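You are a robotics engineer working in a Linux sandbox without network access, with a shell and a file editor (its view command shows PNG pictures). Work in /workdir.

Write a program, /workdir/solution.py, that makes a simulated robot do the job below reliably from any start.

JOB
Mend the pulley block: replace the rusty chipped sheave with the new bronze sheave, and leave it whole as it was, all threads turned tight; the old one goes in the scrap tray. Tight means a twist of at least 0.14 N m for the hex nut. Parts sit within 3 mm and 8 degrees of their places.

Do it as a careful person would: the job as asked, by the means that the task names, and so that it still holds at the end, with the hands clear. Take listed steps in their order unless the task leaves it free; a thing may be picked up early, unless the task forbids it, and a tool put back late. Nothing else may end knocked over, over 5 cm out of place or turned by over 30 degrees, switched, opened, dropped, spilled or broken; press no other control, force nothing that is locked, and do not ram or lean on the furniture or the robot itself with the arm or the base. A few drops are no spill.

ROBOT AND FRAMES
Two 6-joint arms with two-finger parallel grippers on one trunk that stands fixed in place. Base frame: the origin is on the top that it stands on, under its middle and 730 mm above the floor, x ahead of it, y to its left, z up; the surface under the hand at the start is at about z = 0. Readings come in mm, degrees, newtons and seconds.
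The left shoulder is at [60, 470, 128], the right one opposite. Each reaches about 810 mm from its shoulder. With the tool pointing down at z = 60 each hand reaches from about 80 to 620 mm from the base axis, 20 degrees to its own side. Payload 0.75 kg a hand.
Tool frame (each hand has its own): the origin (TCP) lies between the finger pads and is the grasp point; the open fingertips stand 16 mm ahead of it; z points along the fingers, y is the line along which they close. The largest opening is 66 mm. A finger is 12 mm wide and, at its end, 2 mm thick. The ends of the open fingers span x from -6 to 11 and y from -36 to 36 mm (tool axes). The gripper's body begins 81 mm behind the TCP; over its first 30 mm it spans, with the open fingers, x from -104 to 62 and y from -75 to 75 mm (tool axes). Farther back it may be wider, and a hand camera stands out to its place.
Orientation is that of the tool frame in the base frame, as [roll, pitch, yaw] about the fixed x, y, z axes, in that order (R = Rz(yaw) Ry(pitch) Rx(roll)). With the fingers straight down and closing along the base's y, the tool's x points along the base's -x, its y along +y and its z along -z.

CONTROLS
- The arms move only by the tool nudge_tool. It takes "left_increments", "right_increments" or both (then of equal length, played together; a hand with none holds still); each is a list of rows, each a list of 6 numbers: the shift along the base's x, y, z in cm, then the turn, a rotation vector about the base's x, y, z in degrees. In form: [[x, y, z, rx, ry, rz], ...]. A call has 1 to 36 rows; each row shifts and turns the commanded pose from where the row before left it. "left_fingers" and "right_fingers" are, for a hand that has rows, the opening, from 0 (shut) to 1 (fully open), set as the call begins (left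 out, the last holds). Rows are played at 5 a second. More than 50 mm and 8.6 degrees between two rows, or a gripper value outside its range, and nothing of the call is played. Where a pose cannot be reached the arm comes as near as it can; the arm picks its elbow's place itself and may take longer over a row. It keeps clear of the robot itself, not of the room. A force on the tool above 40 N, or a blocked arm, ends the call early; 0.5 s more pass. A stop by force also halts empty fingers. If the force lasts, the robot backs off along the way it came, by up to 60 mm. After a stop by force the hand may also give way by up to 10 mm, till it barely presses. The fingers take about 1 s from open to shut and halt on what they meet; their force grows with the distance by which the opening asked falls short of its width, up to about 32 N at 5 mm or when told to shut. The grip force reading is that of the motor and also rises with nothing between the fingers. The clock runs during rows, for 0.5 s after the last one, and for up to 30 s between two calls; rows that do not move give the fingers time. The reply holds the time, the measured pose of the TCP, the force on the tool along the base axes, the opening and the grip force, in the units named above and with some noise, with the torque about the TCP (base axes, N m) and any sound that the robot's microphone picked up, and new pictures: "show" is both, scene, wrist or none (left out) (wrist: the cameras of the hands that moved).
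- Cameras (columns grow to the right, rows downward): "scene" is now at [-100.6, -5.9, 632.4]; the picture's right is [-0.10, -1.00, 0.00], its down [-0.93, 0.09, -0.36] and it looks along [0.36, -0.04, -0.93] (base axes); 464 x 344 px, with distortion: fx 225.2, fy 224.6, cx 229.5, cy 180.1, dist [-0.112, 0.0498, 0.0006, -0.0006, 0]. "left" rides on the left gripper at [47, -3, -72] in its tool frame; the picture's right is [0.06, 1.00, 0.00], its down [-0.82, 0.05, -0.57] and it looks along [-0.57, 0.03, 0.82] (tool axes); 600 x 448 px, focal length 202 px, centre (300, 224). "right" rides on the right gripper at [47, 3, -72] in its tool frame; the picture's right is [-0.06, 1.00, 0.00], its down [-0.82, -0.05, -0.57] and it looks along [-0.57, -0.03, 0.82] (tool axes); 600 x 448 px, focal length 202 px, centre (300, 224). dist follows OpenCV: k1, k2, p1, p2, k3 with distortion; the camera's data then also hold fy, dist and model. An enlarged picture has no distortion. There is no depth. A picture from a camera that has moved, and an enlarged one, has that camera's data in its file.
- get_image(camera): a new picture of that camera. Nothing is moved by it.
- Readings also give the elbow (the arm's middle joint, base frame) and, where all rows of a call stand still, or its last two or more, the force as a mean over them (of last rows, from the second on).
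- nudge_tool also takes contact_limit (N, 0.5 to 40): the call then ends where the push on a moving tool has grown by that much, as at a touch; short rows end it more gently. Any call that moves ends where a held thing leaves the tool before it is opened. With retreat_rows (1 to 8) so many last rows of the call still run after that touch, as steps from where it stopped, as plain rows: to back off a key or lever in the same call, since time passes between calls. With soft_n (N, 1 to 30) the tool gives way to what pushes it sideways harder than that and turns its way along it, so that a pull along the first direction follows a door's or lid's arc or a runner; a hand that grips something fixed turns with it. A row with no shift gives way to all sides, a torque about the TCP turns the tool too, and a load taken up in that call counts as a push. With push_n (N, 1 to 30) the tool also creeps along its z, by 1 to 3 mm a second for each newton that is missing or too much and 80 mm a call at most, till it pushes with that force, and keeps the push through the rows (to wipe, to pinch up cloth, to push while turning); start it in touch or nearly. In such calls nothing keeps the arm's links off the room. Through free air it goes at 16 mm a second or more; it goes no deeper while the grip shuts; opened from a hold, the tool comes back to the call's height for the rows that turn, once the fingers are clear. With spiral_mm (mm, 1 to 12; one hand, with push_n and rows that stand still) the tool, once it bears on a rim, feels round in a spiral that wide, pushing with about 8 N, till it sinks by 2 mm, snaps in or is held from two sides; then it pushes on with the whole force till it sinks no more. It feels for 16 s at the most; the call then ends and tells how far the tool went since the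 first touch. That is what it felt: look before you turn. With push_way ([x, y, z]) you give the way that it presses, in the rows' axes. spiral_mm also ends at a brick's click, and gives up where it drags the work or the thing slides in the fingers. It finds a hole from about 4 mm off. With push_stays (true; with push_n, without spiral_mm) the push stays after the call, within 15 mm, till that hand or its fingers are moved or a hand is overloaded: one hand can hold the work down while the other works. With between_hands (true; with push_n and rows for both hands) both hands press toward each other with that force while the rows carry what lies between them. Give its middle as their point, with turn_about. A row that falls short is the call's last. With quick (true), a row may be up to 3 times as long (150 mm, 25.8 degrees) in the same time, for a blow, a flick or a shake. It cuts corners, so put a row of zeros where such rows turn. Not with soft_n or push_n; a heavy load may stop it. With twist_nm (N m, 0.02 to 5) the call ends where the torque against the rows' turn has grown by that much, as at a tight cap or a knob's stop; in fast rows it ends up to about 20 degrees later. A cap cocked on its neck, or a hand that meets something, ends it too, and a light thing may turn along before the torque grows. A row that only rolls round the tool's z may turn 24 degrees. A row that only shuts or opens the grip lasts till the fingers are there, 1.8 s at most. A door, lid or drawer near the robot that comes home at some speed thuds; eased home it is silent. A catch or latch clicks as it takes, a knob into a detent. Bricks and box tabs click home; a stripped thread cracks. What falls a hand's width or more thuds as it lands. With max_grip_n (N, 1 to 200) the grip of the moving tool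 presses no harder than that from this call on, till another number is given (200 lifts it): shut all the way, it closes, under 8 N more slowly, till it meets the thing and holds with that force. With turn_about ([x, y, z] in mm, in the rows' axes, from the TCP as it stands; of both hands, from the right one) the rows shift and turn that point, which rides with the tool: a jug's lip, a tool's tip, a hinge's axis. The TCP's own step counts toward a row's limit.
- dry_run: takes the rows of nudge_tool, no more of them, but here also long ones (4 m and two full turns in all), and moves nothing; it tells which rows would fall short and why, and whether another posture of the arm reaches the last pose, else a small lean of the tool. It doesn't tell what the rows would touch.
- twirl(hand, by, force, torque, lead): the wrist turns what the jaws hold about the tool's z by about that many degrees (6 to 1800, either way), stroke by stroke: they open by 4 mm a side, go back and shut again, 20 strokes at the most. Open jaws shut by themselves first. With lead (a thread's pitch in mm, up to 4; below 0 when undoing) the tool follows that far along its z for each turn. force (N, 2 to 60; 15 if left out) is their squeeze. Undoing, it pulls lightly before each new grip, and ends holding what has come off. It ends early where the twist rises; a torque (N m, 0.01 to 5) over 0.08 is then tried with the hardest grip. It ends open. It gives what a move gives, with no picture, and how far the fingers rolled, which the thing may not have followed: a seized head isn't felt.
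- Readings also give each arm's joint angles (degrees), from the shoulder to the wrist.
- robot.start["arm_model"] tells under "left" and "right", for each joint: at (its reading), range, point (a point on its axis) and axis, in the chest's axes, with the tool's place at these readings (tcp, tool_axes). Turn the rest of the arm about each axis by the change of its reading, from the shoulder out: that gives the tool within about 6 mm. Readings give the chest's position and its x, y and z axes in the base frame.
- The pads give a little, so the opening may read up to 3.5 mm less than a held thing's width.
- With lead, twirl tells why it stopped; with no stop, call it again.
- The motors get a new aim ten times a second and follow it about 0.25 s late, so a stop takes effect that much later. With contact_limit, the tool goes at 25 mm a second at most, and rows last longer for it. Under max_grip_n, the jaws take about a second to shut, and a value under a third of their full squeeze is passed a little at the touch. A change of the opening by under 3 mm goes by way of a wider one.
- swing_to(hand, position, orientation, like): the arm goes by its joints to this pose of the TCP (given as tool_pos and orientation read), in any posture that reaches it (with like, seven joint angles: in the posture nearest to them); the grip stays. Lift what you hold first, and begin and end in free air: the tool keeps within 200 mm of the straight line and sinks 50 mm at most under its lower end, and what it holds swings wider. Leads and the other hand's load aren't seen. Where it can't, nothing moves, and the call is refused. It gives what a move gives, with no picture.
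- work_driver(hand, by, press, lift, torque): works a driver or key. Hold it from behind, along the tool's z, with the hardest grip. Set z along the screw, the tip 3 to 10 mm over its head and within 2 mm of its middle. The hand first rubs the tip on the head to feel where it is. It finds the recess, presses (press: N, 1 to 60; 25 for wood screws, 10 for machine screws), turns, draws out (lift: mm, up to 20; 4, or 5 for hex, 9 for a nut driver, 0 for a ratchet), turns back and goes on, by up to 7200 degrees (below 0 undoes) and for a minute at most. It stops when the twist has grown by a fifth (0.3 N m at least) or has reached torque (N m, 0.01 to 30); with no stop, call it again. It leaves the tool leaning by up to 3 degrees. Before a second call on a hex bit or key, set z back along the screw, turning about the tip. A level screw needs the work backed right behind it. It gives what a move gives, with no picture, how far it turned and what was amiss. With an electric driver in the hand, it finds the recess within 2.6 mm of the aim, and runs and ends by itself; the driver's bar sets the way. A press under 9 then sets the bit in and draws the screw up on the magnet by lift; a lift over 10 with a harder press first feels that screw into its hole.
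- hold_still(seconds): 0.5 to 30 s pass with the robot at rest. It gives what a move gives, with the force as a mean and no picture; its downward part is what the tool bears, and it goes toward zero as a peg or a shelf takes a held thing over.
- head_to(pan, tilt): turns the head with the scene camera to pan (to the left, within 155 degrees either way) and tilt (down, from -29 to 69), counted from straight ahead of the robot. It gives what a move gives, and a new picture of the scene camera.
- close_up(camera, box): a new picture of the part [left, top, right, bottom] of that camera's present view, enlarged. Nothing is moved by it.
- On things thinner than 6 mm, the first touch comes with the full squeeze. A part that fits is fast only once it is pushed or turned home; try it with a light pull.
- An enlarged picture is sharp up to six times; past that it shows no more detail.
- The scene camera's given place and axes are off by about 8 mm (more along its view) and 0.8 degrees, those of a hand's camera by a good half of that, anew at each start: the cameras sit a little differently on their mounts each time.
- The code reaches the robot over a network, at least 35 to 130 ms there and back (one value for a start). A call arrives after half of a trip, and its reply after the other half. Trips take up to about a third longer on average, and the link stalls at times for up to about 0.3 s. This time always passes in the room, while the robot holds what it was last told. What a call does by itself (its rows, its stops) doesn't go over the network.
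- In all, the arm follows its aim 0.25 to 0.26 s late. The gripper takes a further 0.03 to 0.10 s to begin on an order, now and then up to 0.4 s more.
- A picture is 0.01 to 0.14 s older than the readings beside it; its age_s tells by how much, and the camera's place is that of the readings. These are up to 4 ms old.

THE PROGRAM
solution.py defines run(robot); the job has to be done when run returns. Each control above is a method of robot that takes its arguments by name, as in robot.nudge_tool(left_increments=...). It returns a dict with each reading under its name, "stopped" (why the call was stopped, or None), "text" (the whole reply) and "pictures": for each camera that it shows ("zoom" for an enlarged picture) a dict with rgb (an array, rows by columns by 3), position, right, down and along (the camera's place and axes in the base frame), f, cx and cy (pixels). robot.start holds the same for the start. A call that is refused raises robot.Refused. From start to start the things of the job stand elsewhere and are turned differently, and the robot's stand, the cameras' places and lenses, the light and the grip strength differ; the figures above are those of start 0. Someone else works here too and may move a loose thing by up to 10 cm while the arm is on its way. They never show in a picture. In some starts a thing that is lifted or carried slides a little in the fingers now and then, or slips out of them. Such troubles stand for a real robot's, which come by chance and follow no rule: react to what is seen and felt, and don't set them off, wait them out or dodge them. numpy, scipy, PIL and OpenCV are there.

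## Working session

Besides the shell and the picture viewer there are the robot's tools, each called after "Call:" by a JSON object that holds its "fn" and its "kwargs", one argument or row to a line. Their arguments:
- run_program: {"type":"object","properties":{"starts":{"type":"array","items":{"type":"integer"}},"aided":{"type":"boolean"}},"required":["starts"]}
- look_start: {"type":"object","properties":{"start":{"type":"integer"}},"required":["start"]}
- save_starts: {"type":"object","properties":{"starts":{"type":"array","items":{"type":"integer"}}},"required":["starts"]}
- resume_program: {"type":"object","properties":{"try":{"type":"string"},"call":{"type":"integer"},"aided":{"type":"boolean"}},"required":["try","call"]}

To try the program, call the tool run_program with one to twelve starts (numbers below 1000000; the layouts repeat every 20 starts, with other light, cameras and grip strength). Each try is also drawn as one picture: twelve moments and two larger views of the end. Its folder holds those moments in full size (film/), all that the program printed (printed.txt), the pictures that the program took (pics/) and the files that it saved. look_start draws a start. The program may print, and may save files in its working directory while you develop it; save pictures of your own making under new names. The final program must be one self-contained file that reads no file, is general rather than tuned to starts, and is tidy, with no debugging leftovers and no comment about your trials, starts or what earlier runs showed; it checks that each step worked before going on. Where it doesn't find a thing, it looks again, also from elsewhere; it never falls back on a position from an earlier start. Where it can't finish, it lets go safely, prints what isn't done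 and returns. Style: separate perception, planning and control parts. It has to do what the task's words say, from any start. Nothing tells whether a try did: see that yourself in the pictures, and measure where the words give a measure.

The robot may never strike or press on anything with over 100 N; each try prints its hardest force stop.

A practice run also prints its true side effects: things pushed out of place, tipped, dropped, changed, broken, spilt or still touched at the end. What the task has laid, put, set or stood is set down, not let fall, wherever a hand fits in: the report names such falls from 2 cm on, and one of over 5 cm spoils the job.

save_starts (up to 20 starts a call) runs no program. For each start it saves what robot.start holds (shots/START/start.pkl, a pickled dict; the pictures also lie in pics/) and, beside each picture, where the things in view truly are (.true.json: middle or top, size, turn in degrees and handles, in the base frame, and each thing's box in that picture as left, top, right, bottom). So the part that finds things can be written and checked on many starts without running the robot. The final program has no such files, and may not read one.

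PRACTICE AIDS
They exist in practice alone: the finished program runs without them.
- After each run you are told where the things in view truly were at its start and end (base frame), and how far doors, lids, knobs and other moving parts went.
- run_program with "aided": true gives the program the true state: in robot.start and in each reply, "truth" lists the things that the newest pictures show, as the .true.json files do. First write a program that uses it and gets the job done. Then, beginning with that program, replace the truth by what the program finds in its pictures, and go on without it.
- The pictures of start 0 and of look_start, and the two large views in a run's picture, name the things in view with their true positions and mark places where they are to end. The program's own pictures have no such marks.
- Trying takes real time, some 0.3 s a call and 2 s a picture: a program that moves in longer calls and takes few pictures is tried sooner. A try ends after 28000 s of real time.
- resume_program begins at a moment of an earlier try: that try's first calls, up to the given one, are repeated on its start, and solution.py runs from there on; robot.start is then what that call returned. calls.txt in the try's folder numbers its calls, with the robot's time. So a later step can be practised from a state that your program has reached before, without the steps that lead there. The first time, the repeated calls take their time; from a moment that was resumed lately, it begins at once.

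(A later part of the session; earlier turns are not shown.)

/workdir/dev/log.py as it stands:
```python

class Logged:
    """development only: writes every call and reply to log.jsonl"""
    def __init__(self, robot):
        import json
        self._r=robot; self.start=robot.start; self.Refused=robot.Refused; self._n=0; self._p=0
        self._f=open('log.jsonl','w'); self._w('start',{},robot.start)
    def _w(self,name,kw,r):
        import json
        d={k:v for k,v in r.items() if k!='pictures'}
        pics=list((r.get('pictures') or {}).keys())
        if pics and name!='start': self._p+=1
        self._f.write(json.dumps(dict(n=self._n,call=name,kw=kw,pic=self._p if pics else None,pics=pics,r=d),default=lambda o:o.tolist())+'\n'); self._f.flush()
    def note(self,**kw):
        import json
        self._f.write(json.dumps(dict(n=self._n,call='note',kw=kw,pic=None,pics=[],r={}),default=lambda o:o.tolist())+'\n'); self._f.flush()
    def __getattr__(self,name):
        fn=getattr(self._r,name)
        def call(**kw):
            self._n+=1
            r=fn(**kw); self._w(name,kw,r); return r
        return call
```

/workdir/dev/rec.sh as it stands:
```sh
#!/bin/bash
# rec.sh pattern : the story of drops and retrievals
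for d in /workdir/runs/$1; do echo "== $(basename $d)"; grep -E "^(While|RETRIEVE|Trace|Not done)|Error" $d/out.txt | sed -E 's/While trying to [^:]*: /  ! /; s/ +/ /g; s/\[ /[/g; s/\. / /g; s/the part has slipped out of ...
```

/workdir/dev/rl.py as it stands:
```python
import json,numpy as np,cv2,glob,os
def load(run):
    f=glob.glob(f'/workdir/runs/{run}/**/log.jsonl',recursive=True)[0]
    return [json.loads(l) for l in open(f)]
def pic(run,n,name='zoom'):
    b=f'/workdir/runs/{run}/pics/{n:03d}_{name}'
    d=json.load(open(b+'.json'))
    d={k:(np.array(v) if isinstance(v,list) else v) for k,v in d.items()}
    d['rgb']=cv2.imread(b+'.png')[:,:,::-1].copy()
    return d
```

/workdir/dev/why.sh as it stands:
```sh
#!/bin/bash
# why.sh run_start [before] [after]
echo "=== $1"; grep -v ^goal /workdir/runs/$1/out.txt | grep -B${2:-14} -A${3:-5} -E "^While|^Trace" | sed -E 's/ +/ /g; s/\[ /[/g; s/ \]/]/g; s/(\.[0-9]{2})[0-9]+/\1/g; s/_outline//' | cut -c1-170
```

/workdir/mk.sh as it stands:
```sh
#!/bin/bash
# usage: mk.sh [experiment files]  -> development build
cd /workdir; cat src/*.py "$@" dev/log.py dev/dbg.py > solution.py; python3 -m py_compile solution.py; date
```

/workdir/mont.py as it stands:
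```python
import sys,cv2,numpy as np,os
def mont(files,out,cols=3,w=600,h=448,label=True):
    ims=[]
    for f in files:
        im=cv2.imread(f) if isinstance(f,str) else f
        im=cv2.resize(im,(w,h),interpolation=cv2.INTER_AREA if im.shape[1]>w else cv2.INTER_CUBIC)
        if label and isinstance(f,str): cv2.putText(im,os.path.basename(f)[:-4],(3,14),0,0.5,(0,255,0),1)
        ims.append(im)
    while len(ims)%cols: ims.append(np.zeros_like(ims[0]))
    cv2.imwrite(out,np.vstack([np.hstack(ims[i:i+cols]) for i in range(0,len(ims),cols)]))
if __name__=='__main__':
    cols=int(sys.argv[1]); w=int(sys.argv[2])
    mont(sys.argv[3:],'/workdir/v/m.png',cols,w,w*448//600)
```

View /workdir/v/m.png

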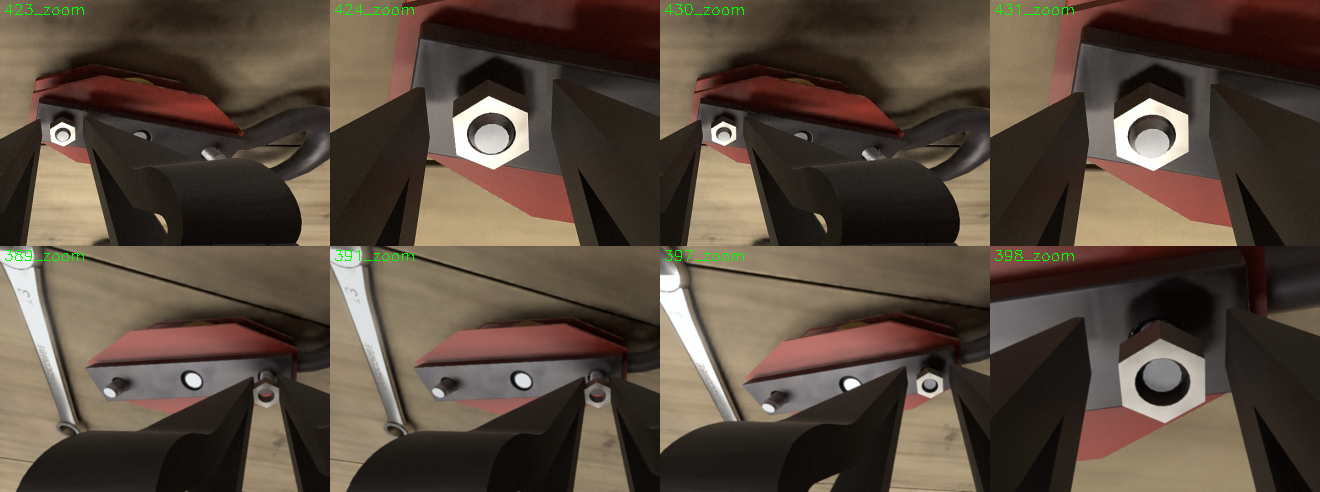

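```bash
cd /workdir; ./mk.sh; grep -n -A14 "STEP put the rusty" runs/026_start54/out.txt | head -3; grep -E "tray|let_go rusty|grip rusty" runs/026_start54/out.txt | sed -E 's/ +/ /g' | cut -c1-170 | head -16
```

```text
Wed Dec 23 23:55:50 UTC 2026
183:STEP put the rusty sheave in the scrap tray 271.4
184-   [181] fit block_with_sheave_outline n=237 share=0.94
185-   [182] fit tray_outline n=226 share=1.00
STEP put the rusty sheave in the scrap tray 271.4
 [182] fit tray_outline n=226 share=1.00
 [182] fit tray_outline n=112 share=0.50
 [182] survey [('pulley block', (208.0, -164.0, 39)), ('scrap tray', (385.0, -180.0, -25))] missing []
 [192] grip rusty sheave [ 2.3 -0. 18.7] lean [ 0.7 -0. ] changed [-0. -0. -0.2] [ 0.3 -0.3 0. ]
 [194] grip rusty sheave [ 2.3 0.1 18.6] lean [ 0.7 -0.4] changed [ 0. 0.1 -0.1] [-0.3 -0. -0. ]
 [195] fit tray_outline n=138 share=0.78
 [195] fit tray_outline n=125 share=0.77
 [197] grip rusty sheave [ 2.3 0.1 18.6] lean [ 0.7 -0.3] changed [ 0. -0. 0.] [0. 0. 0.]
 [198] fit tray_outline n=121 share=0.86
 [198] fit tray_outline n=111 share=0.73
 [203] let_go rusty sheave [ 398.18 -183.63 4.14]
 [208] fit tray_outline n=226 share=1.00
 [208] fit tray_outline n=137 share=0.61
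 [208] survey [('pulley block', (208.0, -163.0, 39)), ('rusty sheave', (400.0, -185.0, -160)), ('scrap tray', (385.0, -180.0, -25))] missing []
 [497] fit tray_outline n=226 share=1.00
```

Call:
{"fn": "run_program", "kwargs": {
  "starts": [68,69,74,71],
  "aided": true
}}

```text
start 68: the program ran to its end; ended at 2407 s after 592 calls; force stops 0; side effects: none; picture: runs/029_start68/film.png
truly, at the start (base frame, mm): hook block middle [406.0, -119.0, 26.0], turned -99.0 degrees; new bronze sheave middle [301.0, 128.0, 10.0], turned -165.0 degrees; upper cheek middle [411.0, -72.0, 35.0], turned -99.0 degrees; hex nut middle [404.0, -118.0, 44.0], turned -99.0 degrees; rusty chipped sheave middle [411.0, -72.0, 17.0], turned -99.0 degrees; scrap top [184.0, -128.0, 4.0], turned -84.0 degrees; spanner middle [221.0, 39.0, 4.0], turned -5.0 degrees; scrap tray middle [184.0, -128.0, 13.0], turned -84.0 degrees; pulley block leaflet middle [631.0, -243.0, 133.0], turned -76.0 degrees
truly, at the end (base frame, mm): hook block middle [406.0, -117.0, 26.0], turned -97.0 degrees; new bronze sheave middle [410.0, -70.0, 17.0], turned -171.0 degrees; upper cheek middle [415.0, -71.0, 52.0], turned -97.0 degrees; hex nut middle [324.0, -55.0, 3.0], turned 48.0 degrees; hex nut middle [315.0, -118.0, 3.0], turned 105.0 degrees; rusty chipped sheave middle [181.0, -128.0, 14.0], turned -39.0 degrees; scrap top [184.0, -128.0, 4.0], turned -84.0 degrees; scrap tray middle [184.0, -128.0, 13.0], turned -84.0 degrees; pulley block leaflet middle [631.0, -243.0, 133.0], turned -76.0 degrees; spanner middle [221.0, 39.0, 4.0], turned -5.0 degrees
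heek: no hand can get at the upper cheek.
Not done: put on the upper cheek; screw the first nut tight; screw the second nut tight; look over the finished work.

start 69: the program ran to its end; ended at 836 s after 555 calls; force stops 0; side effects: none; picture: runs/029_start69/film.png
truly, at the start (base frame, mm): hook block middle [302.0, -101.0, 26.0], turned -72.0 degrees; new bronze sheave middle [110.0, 154.0, 10.0], turned -43.0 degrees; upper cheek middle [286.0, -57.0, 35.0], turned -72.0 degrees; hex nut middle [272.0, -13.0, 44.0], turned -72.0 degrees; hex nut middle [300.0, -101.0, 44.0], turned -72.0 degrees; rusty chipped sheave middle [286.0, -57.0, 17.0], turned -72.0 degrees; scrap top [242.0, -312.0, 4.0], turned -82.0 degrees; spanner middle [258.0, 67.0, 4.0], turned -6.0 degrees; scrap tray middle [242.0, -312.0, 13.0], turned -82.0 degrees; pulley block leaflet middle [582.0, -132.0, 133.0], turned -75.0 degrees
truly, at the end (base frame, mm): hook block middle [296.0, -104.0, 26.0], turned -78.0 degrees; new bronze sheave middle [285.0, -59.0, 17.0], turned -21.0 degrees; upper cheek middle [284.0, -58.0, 35.0], turned -78.0 degrees; hex nut middle [275.0, -14.0, 44.0], turned 175.0 degrees; hex nut middle [294.0, -104.0, 44.0], turned -154.0 degrees; rusty chipped sheave middle [241.0, -311.0, 14.0], turned -126.0 degrees; scrap top [242.0, -312.0, 4.0], turned -82.0 degrees; scrap tray middle [242.0, -312.0, 13.0], turned -82.0 degrees; spanner middle [258.0, 67.0, 4.0], turned -6.0 degrees; pulley block leaflet middle [582.0, -132.0, 133.0], turned -75.0 degrees; hank of rope middle [670.0, 330.0, 44.0], turned -78.0 degrees
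While trying to put on the bronze sheave: the part has slipped out of the left hand.
The pulley block is mended.

start 74: the program ran to its end; ended at 723 s after 503 calls; force stops 0; side effects: none; picture: runs/029_start74/film.png
truly, at the start (base frame, mm): hook block middle [178.0, -184.0, 26.0], turned -141.0 degrees; new bronze sheave middle [272.0, 158.0, 10.0], turned -124.0 degrees; upper cheek middle [213.0, -154.0, 35.0], turned -141.0 degrees; hex nut middle [249.0, -125.0, 44.0], turned -141.0 degrees; rusty chipped sheave middle [213.0, -154.0, 17.0], turned -141.0 degrees; scrap top [390.0, -168.0, 4.0], turned 155.0 degrees; scrap tray middle [390.0, -168.0, 13.0], turned 155.0 degrees; hank of rope middle [720.0, 330.0, 44.0], turned -78.0 degrees
truly, at the end (base frame, mm): hook block middle [179.0, -186.0, 26.0], turned -140.0 degrees; new bronze sheave middle [213.0, -154.0, 17.0], turned 179.0 degrees; upper cheek middle [213.0, -154.0, 34.0], turned -141.0 degrees; hex nut middle [249.0, -125.0, 44.0], turned 78.0 degrees; hex nut middle [178.0, -184.0, 44.0], turned 110.0 degrees; rusty chipped sheave middle [392.0, -166.0, 14.0], turned -160.0 degrees; scrap top [390.0, -168.0, 4.0], turned 155.0 degrees; scrap tray middle [390.0, -168.0, 13.0], turned 155.0 degrees; pulley block leaflet middle [628.0, -127.0, 133.0], turned -95.0 degrees; spanner middle [389.0, 34.0, 4.0], turned 31.0 degrees
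The pulley block is mended.

start 71: the program ran to its end; ended at 885 s after 556 calls; force stops 0; side effects: none; picture: runs/029_start71/film.png
truly, at the start (base frame, mm): hook block middle [311.0, -17.0, 26.0], turned -40.0 degrees; new bronze sheave middle [110.0, 207.0, 10.0], turned 139.0 degrees; upper cheek middle [274.0, 11.0, 35.0], turned -40.0 degrees; hex nut middle [239.0, 41.0, 44.0], turned -40.0 degrees; hex nut middle [309.0, -18.0, 44.0], turned -40.0 degrees; rusty chipped sheave middle [274.0, 11.0, 17.0], turned -40.0 degrees; scrap top [240.0, -238.0, 4.0], turned -117.0 degrees; spanner middle [330.0, 195.0, 4.0], turned 29.0 degrees; scrap tray middle [240.0, -238.0, 13.0], turned -117.0 degrees; pulley block leaflet middle [645.0, -65.0, 133.0], turned -98.0 degrees
truly, at the end (base frame, mm): hook block middle [310.0, -20.0, 26.0], turned -45.0 degrees; upper cheek middle [275.0, 12.0, 34.0], turned -44.0 degrees; hex nut middle [243.0, 44.0, 44.0], turned -126.0 degrees; hex nut middle [308.0, -21.0, 44.0], turned 120.0 degrees; rusty chipped sheave middle [238.0, -238.0, 14.0], turned -72.0 degrees; scrap top [240.0, -238.0, 4.0], turned -117.0 degrees; scrap tray middle [240.0, -238.0, 13.0], turned -117.0 degrees; spanner middle [330.0, 195.0, 4.0], turned 29.0 degrees; hank of rope middle [670.0, 430.0, 44.0], turned -78.0 degrees
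heek: the part has slipped out of the left hand.
While trying to put on the upper cheek: the part has slipped out of the left hand.
The pulley block is mended.
```

```bash
cd /workdir; dev/rec.sh '029*' | cut -c1-130; dev/why.sh 029_start68 14 3 | head -22; grep -nE "survey" runs/029_start68/out.txt | sed -n 7,16p | cut -c1-150
```

```text
== 029_start68

 ! the fingers did not shut on the first nut. (slip)
[224] right upper cheek at [350 -201 14.] tilt 28 pitch 0 tool 28 clash 0 spare 257 awk 0.0 cal True OK (slip)
 ! no hand can get at the upper cheek.
[428] right upper cheek at [365 -54 101.] tilt 47 pitch 22 tool 61 clash 0 spare 33 awk 1.9 cal True
 ! the upper cheek is not where it was.
 ! the upper cheek is nowhere to be seen.
[500] right upper cheek at [359 -57 108.] tilt 47 pitch 22 tool 41 clash 0 spare 55 awk 0.2 cal True
 ! the upper cheek is not where it was.
[512] right upper cheek at [359 -54 108.] tilt 47 pitch 22 tool 59 clash 0 spare 38 awk 1.1 cal True
 ! the upper cheek is not where it was.
[524] right upper cheek at [360 -53 107.] tilt 47 pitch 22 tool 60 clash 0 spare 38 awk 2.0 cal True
 ! the upper cheek is not where it was.
 ! no hand can get at the upper cheek.
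Not done: put on the upper cheek; screw the first nut tight; screw the second nut tight; look over the finished work.
== 029_start69
 (slip)
[229] left bronze sheave at [117 159 0.] tilt 1 pitch 0 tool 1 clash 0 spare 269 awk 0.1 cal True OK
== 029_start71
 (slip)
[254] left upper cheek at [375 64 1.] tilt 1 pitch 0 tool 1 clash 0 spare 96 awk 0.2 cal True OK (slip)
[281] left upper cheek at [445 265 1.] tilt 1 pitch 0 tool 1 clash 0 spare 165 awk 0.2 cal True OK
== 029_start74

=== 029_start68
 [34] stroke True 0.99 63.0 -165.6 -0.06 12.0
 [37] fit closed_block n=181 share=0.91
 [37] look pulley block at [415.3 -64.6] 82.3 moved [0.7 0.2] -0.2 tool z 61.3 tilt 0.4
 [38] fit nut n=59 share=0.84
 [38] nut lift 0.99 -> 0.72 turn 14.6
 [40] r trim err [-0.1 -1.2 2.] [-0.1 -0.2 -0.] dq [-0. -0.03 0.02 -0.14 0.16 0.03] sag [0. -0. -0.4 -0. -0.1 0.]
 [41] r trim err [-0.2 0.4 -1.2] [0.3 -0.2 -0.] dq [0.02 -0.04 0.68 0.24 -1.01 -0.01] sag [0. -0. -0.5 -0. 0.1 0.1]
 [42] r trim err [0. -0. 2.1] [0.1 -0.4 0.1] dq [0.06 0. -0.62 -0.3 0.69 0.01] sag [-0. -0. -0.3 0.1 -0.1 0.1]
 [43] r trim err [0.1 0.4 2.5] [0.2 -0.5 0.1] dq [0.01 -0.01 -0.07 0.01 -0.03 0.] sag [-0. -0. -0.1 0.1 -0.3 0.]
 [44] r trim err [0.2 0.6 2.1] [0.3 -0.5 0.] dq [-0.01 -0.06 0.2 0.06 -0.27 -0.] sag [-0. 0. 0.1 0. -0.3 0.]
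 [45] r trim err [-0.7 -0.5 -2.3] [-0. -0.4 0.1] dq [0.04 -0.04 0.92 -0.08 -0.51 -0.01] sag [-0. 0.1 -0.2 0.1 -0.2 0.1]
 [46] r trim err [-0.5 0.4 -2.1] [0.2 -0.5 0.1] dq [0.03 -0.01 -0.02 0.01 -0.21 0.08] sag [-0.1 0.1 -0.4 0.1 0.1 0.]
 [47] r trim err [0.1 0.7 2.6] [0.2 -0.7 0.] dq [0.01 0.06 -1. -0.11 0.82 0.02] sag [-0.1 0. -0.1 0. -0.1 0.]
 [48] r trim err [-0.3 0.5 1.7] [0.2 -0.6 0.] dq [0.01 -0.08 0.32 0.03 -0.19 0.01] sag [-0.1 0.1 0. 0. -0.2 -0.]
While trying to take off the first nut: the fingers did not shut on the first nut.
 [53] r move to [423. -17.5 80.] err [0.5 1.2 1.9] [0.1 0. 0.2] F [-10.5 -12.1 -4.1] w 44.2 
 [54] r move to [300. -390. 220.] err [-0.5 0.3 -1.8] [0.1 -0.3 -0.] F [-2.2 -0.3 -3.2] w 44.2 
STEP take off the first nut 80.0
--
 [209] fit closed_block n=338 share=0.99
 [209] look pulley block at [412.7 -64.1] 82.6 moved [-1.1 -0.] 0.8 tool z 88.2 tilt 0.2
296:   [251] survey [('pulley block', (412.0, -64.0, 84)), ('scrap tray', (192.0, -123.0, 97))] missing []
335:   [277] survey [('pulley block', (413.0, -63.0, 83)), ('rusty sheave', (189.0, -123.0, -37)), ('scrap tray', (192.0, -123.0, 97))] missing []
339:   [280] survey [('pulley block', (413.0, -63.0, 83)), ('bronze sheave', (305.0, 133.0, 0))] missing []
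386:   [314] survey [('pulley block', (413.0, -63.0, 83)), ('bronze sheave', (172.0, -20.0, 99))] missing []
428:   [343] survey [('pulley block', (413.0, -63.0, 83)), ('upper cheek', (418.0, -362.0, 83))] missing []
746:   [384] survey [('upper cheek', (411.0, -55.0, 85))] missing ['upper cheek']
1252:   [428] survey [('upper cheek', (365.0, -54.0, 105))] missing []
1551:   [455] survey [('upper cheek', (365.0, -54.0, 105))] missing ['upper cheek']
2057:   [500] survey [('upper cheek', (359.0, -57.0, 65))] missing []
2164:   [512] survey [('upper cheek', (359.0, -54.0, 100))] missing []
```

```bash
cd /workdir; sed -n 436,470p runs/029_start68/out.txt | sed -E 's/ +/ /g' | cut -c1-150; awk 'NR>455 && /fit cheek/{split($NF,a,"="); k=$1; if (a[2]>m[k]) m[k]=a[2]; if(!(k in o)){o[k]=++n; ks[n]=k}} END{for(i=1;i<=n&&i<45;i++) printf "%s%s ",ks[i],m[ks[i]]}' runs/029_start68/out.txt
```

```text
 [349] fit cheek_outline n=304 share=0.92
 [349] look upper cheek at [ 418.8 -363.3] 83.3 moved [ 0. -0.5] -0.0 tool z 21.0 tilt 0.2
 [350] r trim err [-0.5 0.6 1.8] [ 0.2 -0.1 -0.1] dq [ 0.01 -0.55 0.03 0.03 0.33 0.12] sag [-0. 0.2 -0.2 -0.1 0.1 -0.2]
 [351] r trim err [-0.4 -0.5 -0.3] [-0.2 0.1 0.3] dq [ 0.02 0.36 -0.03 -0.41 -0.06 -0.11] sag [-0. 0.1 -0.1 0. 0. -0.1]
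 [353] r move to [ 419.1 -360.8 62.5] err [0.5 0.6 0.7] [ 0.2 -0.1 0.2] F [ 2.6 1.6 -2.7] w 23.8 
 [354] fit cheek_outline n=278 share=0.93
 [354] fit cheek_outline n=278 share=0.93
 [354] fit cheek_outline n=279 share=0.94
 [354] grip upper cheek [ 2.5 -0.1 22.5] lean [ 0.3 -0.1] changed [-0. -0.1 0.1] [-0.2 -0.2 0.3]
 [355] r move to [349.7 -30.9 86. ] err [ 0.2 -2.1 -0.6] [-0.1 -0. -0.2] F [-5.6 -8.1 -6.9] w 23.8 
 [356] fit cheek_outline n=269 share=0.90
 [356] fit cheek_outline n=269 share=0.90
 [356] fit cheek_outline n=267 share=0.89
 [356] grip upper cheek [ 2.5 -0. 22.6] lean [ 0.3 -0.1] changed [0. 0. 0.1] [ 0.1 0. -0. ]
 [357] fit block_with_sheave_outline n=145 share=0.95
 [357] look pulley block at [409.2 -58.5] 84.4 moved [-3.4 4.1] 1.0 tool z 86.8 tilt 0.8
 [358] r move to [409.4 -55.9 86.4] err [-0.9 -0.1 -0.2] [-0. -0. -0.2] F [-8.2 -9.1 -7.6] w 23.8 
 [359] nudge_tool t=545.7: stopped in row 5 (right hand): the held thing left the tool
While trying to put on the upper cheek: the part has slipped out of the right hand.
 [362] let_go upper cheek [411.32 -54.89 60.79] False
 [363] r move to [ 300. -390. 220.] err [-1.1 -2.4 3.3] [-0.1 -0.3 0.2] F [4.2 1.6 4. ] w 30.0 
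STEP put on the upper cheek 551.6
 [365] fit cheek_outline n=76 share=0.23
 [365] fit cheek_outline n=73 share=0.22
 [365] fit cheek_outline n=77 share=0.24
 [365] fit cheek_outline n=76 share=0.23
 [365] fit cheek_outline n=107 share=0.33
 [365] fit cheek_outline n=117 share=0.36
 [365] fit cheek_outline n=112 share=0.34
 [365] fit cheek_outline n=112 share=0.34
 [365] fit cheek_outline n=87 share=0.27
 [365] fit cheek_outline n=90 share=0.28
 [365] fit cheek_outline n=102 share=0.27
 [365] fit cheek_outline n=102 share=0.27
 [365] fit cheek_outline n=109 share=0.29
[365]0.36 [366]0.31 [367]0.31 [368]0.35 [369]0.24 [370]0.27 [372]0.37 [373]0.29 [374]0.26 [375]0.38 [376]0.37 [377]0.28 [379]0.40 [380]0.44 [381]0.36 [382]0.28 [383]0.36 [384]0.24 [387]0.27 [388]0.26 [389]0.25 [390]0.28 [391]0.22 [392]0.23 [395]0.30 [396]0.34 [397]0.21 [398]0.46 [399]0.31 [400]0.30 [404]0.29 [405]0.26 [406]0.34 [407]0.35 [408]0.26 [409]0.46 [412]0.34 [413]0.35 [414]0.34 [415]0.34 [416]0.34 [417]0.34 [420]0.35 [421]0.76 
```

```bash
cd /workdir; d=runs/029_start68; python3 mont.py 3 440 $(ls $d/fit_365* | sed -n 6p) $(ls $d/fit_366* | head -1) $(ls $d/fit_380* | head -1) $(ls $d/fit_398* | head -1) $(ls $d/fit_421* | head -1)  $(ls $d/fit_428* | head -1); cat dev/lib.py | head -40; cat /tmp/t10.py
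```

```text
import sys,glob,pickle; sys.path.insert(0,'/workdir/dev'); sys.path.insert(0,'/workdir')
exec(''.join(open(f).read() for f in sorted(glob.glob('/workdir/src/*.py'))))
from mont import mont
from rl import load,pic
def draw(view,fit,txt=''):
    im=view.rgb[:,:,::-1].astype(np.uint8).copy()
    px=fit.outline.in_view(view,fit.relative)[0]; sh=view.shows(px)
    for q,m,s in zip(px,fit.met,sh):
        if abs(q).max()<5000: cv2.circle(im,(int(q[0]*16),int(q[1]*16)),18,(0,255,0) if m else (255,0,255) if s else (255,128,0),-1,cv2.LINE_AA,4)
    cv2.putText(im,f"{fit.matches} {fit.share:.2f} {txt}",(3,30),0,0.7,(0,255,255),2); return im
def view_of(f):
    v=View(f['pic']); v.hidden=f['hidden']; return v
np.set_printoptions(precision=2,suppress=True,linewidth=200)
import sys; sys.path.insert(0,'/workdir/dev')
from lib import *
import os,time
F=pickle.load(open('/tmp/tilt.pkl','rb'))
done=set()
for f in F:
    if f['cam']!='scene' or f['run'] in done: continue
    done.add(f['run']); run=f['run']; L=load(run); nums=sorted({int(os.path.basename(x).split('_')[0]) for x in glob.glob(f'/workdir/runs/{run}/pics/*.png')})
    st=dict(L[0]['r']); st['pictures']={p:pic(run,0,p) for p in L[0]['pics']}
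    head=[e for e in L if e['call']=='head_to' and e['n']<f['n']][-1]
    class R:
        start=st; Refused=ValueError
        def head_to(**k): return dict(pictures=dict(scene=pic(run,nums[head['pic']],'scene')))
        def close_up(**k): print('   close',k); return dict(pictures=dict(zoom=f['pic']))
    j=Job(R); s=j.scene; T={t['name']:t for t in st['truth']}
    s.block.pose=level(T['upper cheek']['centre'],T['upper cheek']['yaw']*DEG); s.tray.pose=level(T['scrap tray']['centre'],T['scrap tray']['yaw']*DEG)
    part=s.cheek if 'cheek' in f['t']['name'] else s.old
    s.cheek.mounted=False; part.pose=s.block.pose; part.lose(); t0=time.time()
    print(run,s.survey([part]),part.pose[:3,3],f['t']['centre'],tilt(part.pose)/DEG,time.time()-t0)
    hand,g=plan_retrieval(s,part,j.hands); tool=part.pose@g
    print('  ',hand.arm.side,'pitch',tilt(g)/DEG,'tool',tilt(tool)/DEG,'clash',clash(s,part,tool),'spare',hand.arm.spare_reach(tool),hand.arm.angles_for(tool)/DEG,time.time()-t0)
print(Cheek().grasp(level((10,20),.3),3.0), Nut('a',1).grasp(level((10,20),.3,5),1.0))
```

View /workdir/v/m.png

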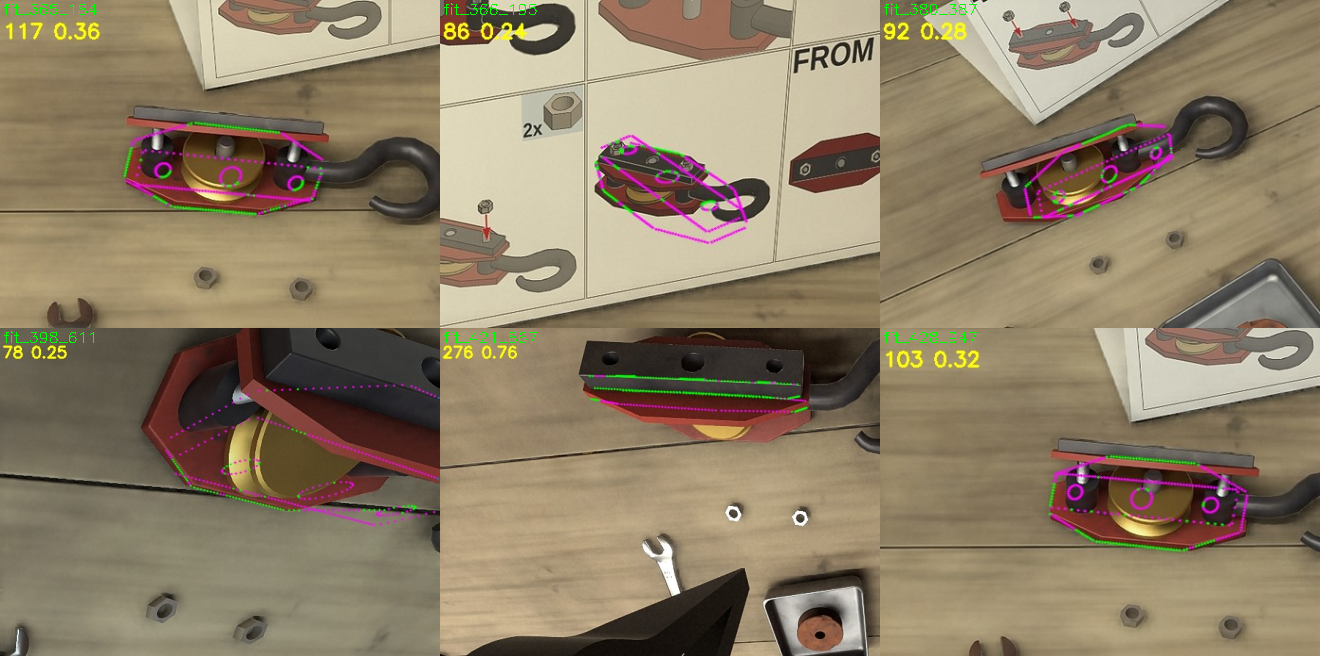

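```bash
cd /workdir; d=runs/026_start54; python3 mont.py 4 330 $d/fit_195* $d/fit_198*; python3 - <<'E'
import json,glob
t=json.load(open(glob.glob('/workdir/shots/8/pics/*scene*.true.json')[0]))
for x in (t if isinstance(t,list) else t.get('truth',t)):
    if 'leaflet' in str(x): print(x)
E
```

```text
(no output)
```

View /workdir/v/m.png

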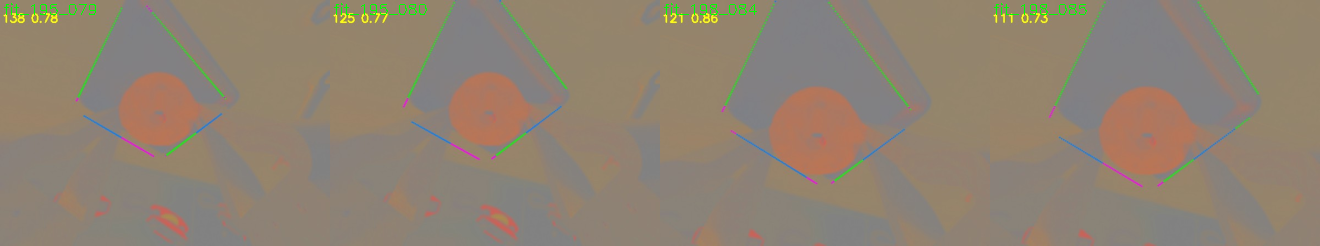

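```bash
cd /workdir; python3 - <<'E'
import re,glob,numpy as np
out=[]
for d in sorted(glob.glob('runs/02[0156]*')+glob.glob('runs/029*')):
    s=open(d+'/out.txt').read()
    t=re.findall(r"\('scrap tray', \(([-\d.]+), ([-\d.]+)",s); r=re.findall(r"\('rusty sheave', \(([-\d.]+), ([-\d.]+)[^)]*\)\), \('scrap",s)
    l=re.findall(r"let_go rusty sheave \[ *([-\d.]+) +([-\d.]+)",s)
    if t and l and r: 
        t,l,r=[np.array(x,float) for x in (t[0],l[-1],r[-1])]
        out.append(f"{d[-2:]}: corr {np.round(l-t)} end {r-t} uncorrected {np.round(r-l)}")
print('\n'.join(out))
E
ls shots | head -3; ls shots/*/pics | head -8; python3 - <<'E'
import json
L=json.loads(open('/workdir/runs/029_start68/log.jsonl').readline())
for t in L['r']['truth']:
    if 'leaflet' in t['name']: print(t)
E
```

```text
31: corr [0. 5.] end [2. 0.] uncorrected [ 2. -5.]
40: corr [-3.  1.] end [2. 0.] uncorrected [ 5. -1.]
41: corr [ 98. 109.] end [ 98. 109.] uncorrected [ 0. -0.]
42: corr [0. 2.] end [ 1. -2.] uncorrected [ 1. -4.]
43: corr [-7.  6.] end [2. 1.] uncorrected [ 9. -5.]
44: corr [1. 2.] end [1. 2.] uncorrected [0. 0.]
45: corr [ 1. -1.] end [ 0. -2.] uncorrected [-1. -1.]
46: corr [ 7. -2.] end [2. 0.] uncorrected [-5.  2.]
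47: corr [1. 3.] end [ 2. -1.] uncorrected [ 1. -4.]
49: corr [-8. -1.] end [ 0. -1.] uncorrected [8. 0.]
39: corr [1. 5.] end [0. 0.] uncorrected [-1. -5.]
41: corr [10. 10.] end [2. 6.] uncorrected [-8. -4.]
42: corr [7. 4.] end [7. 0.] uncorrected [ 0. -4.]
44: corr [-8. -0.] end [-2. -1.] uncorrected [ 6. -1.]
48: corr [-4. -4.] end [-2. -1.] uncorrected [2. 3.]
50: corr [-1. -1.] end [ 0. -1.] uncorrected [ 1. -0.]
51: corr [-3. -3.] end [ 0. -2.] uncorrected [3. 1.]
52: corr [-9.  2.] end [-1. -2.] uncorrected [ 8. -4.]
53: corr [-1.  0.] end [0. 1.] uncorrected [1. 1.]
54: corr [13. -4.] end [15. -5.] uncorrected [ 2. -1.]
55: corr [5. 0.] end [ 1. -2.] uncorrected [-4. -2.]
56: corr [-4.  1.] end [ 1. -2.] uncorrected [ 5. -3.]
57: corr [-6.  1.] end [ 0. -1.] uncorrected [ 6. -2.]
58: corr [-4.  2.] end [ 0. -1.] uncorrected [ 4. -3.]
59: corr [-3. -1.] end [-1.  1.] uncorrected [2. 2.]
60: corr [-4.  4.] end [-1.  0.] uncorrected [ 3. -4.]
61: corr [ 4. -1.] end [ 0. -1.] uncorrected [-4. -0.]
62: corr [-2.  3.] end [ 0. -1.] uncorrected [ 2. -4.]
63: corr [-1.  1.] end [1. 1.] uncorrected [ 2. -0.]
64: corr [-5.  0.] end [-1. -3.] uncorrected [ 4. -3.]
68: corr [-7. -0.] end [-3.  0.] uncorrected [4. 0.]
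69: corr [-2.  2.] end [0. 0.] uncorrected [ 2. -2.]
71: corr [-2.  2.] end [0. 0.] uncorrected [ 2. -2.]
74: corr [7. 2.] end [4. 1.] uncorrected [-3. -1.]
0
1
10
shots/0/pics:
000_left.json
000_left.png
000_left.true.json
000_right.json
000_right.png
000_right.true.json
000_scene.json
{'name': 'pulley block leaflet', 'centre': [631.0, -243.0, 133.0], 'size': [420.0, 193.0, 265.0], 'yaw': -76.0, 'tilt': 0, 'foot_top_z': [0.0, 265.0]}
```

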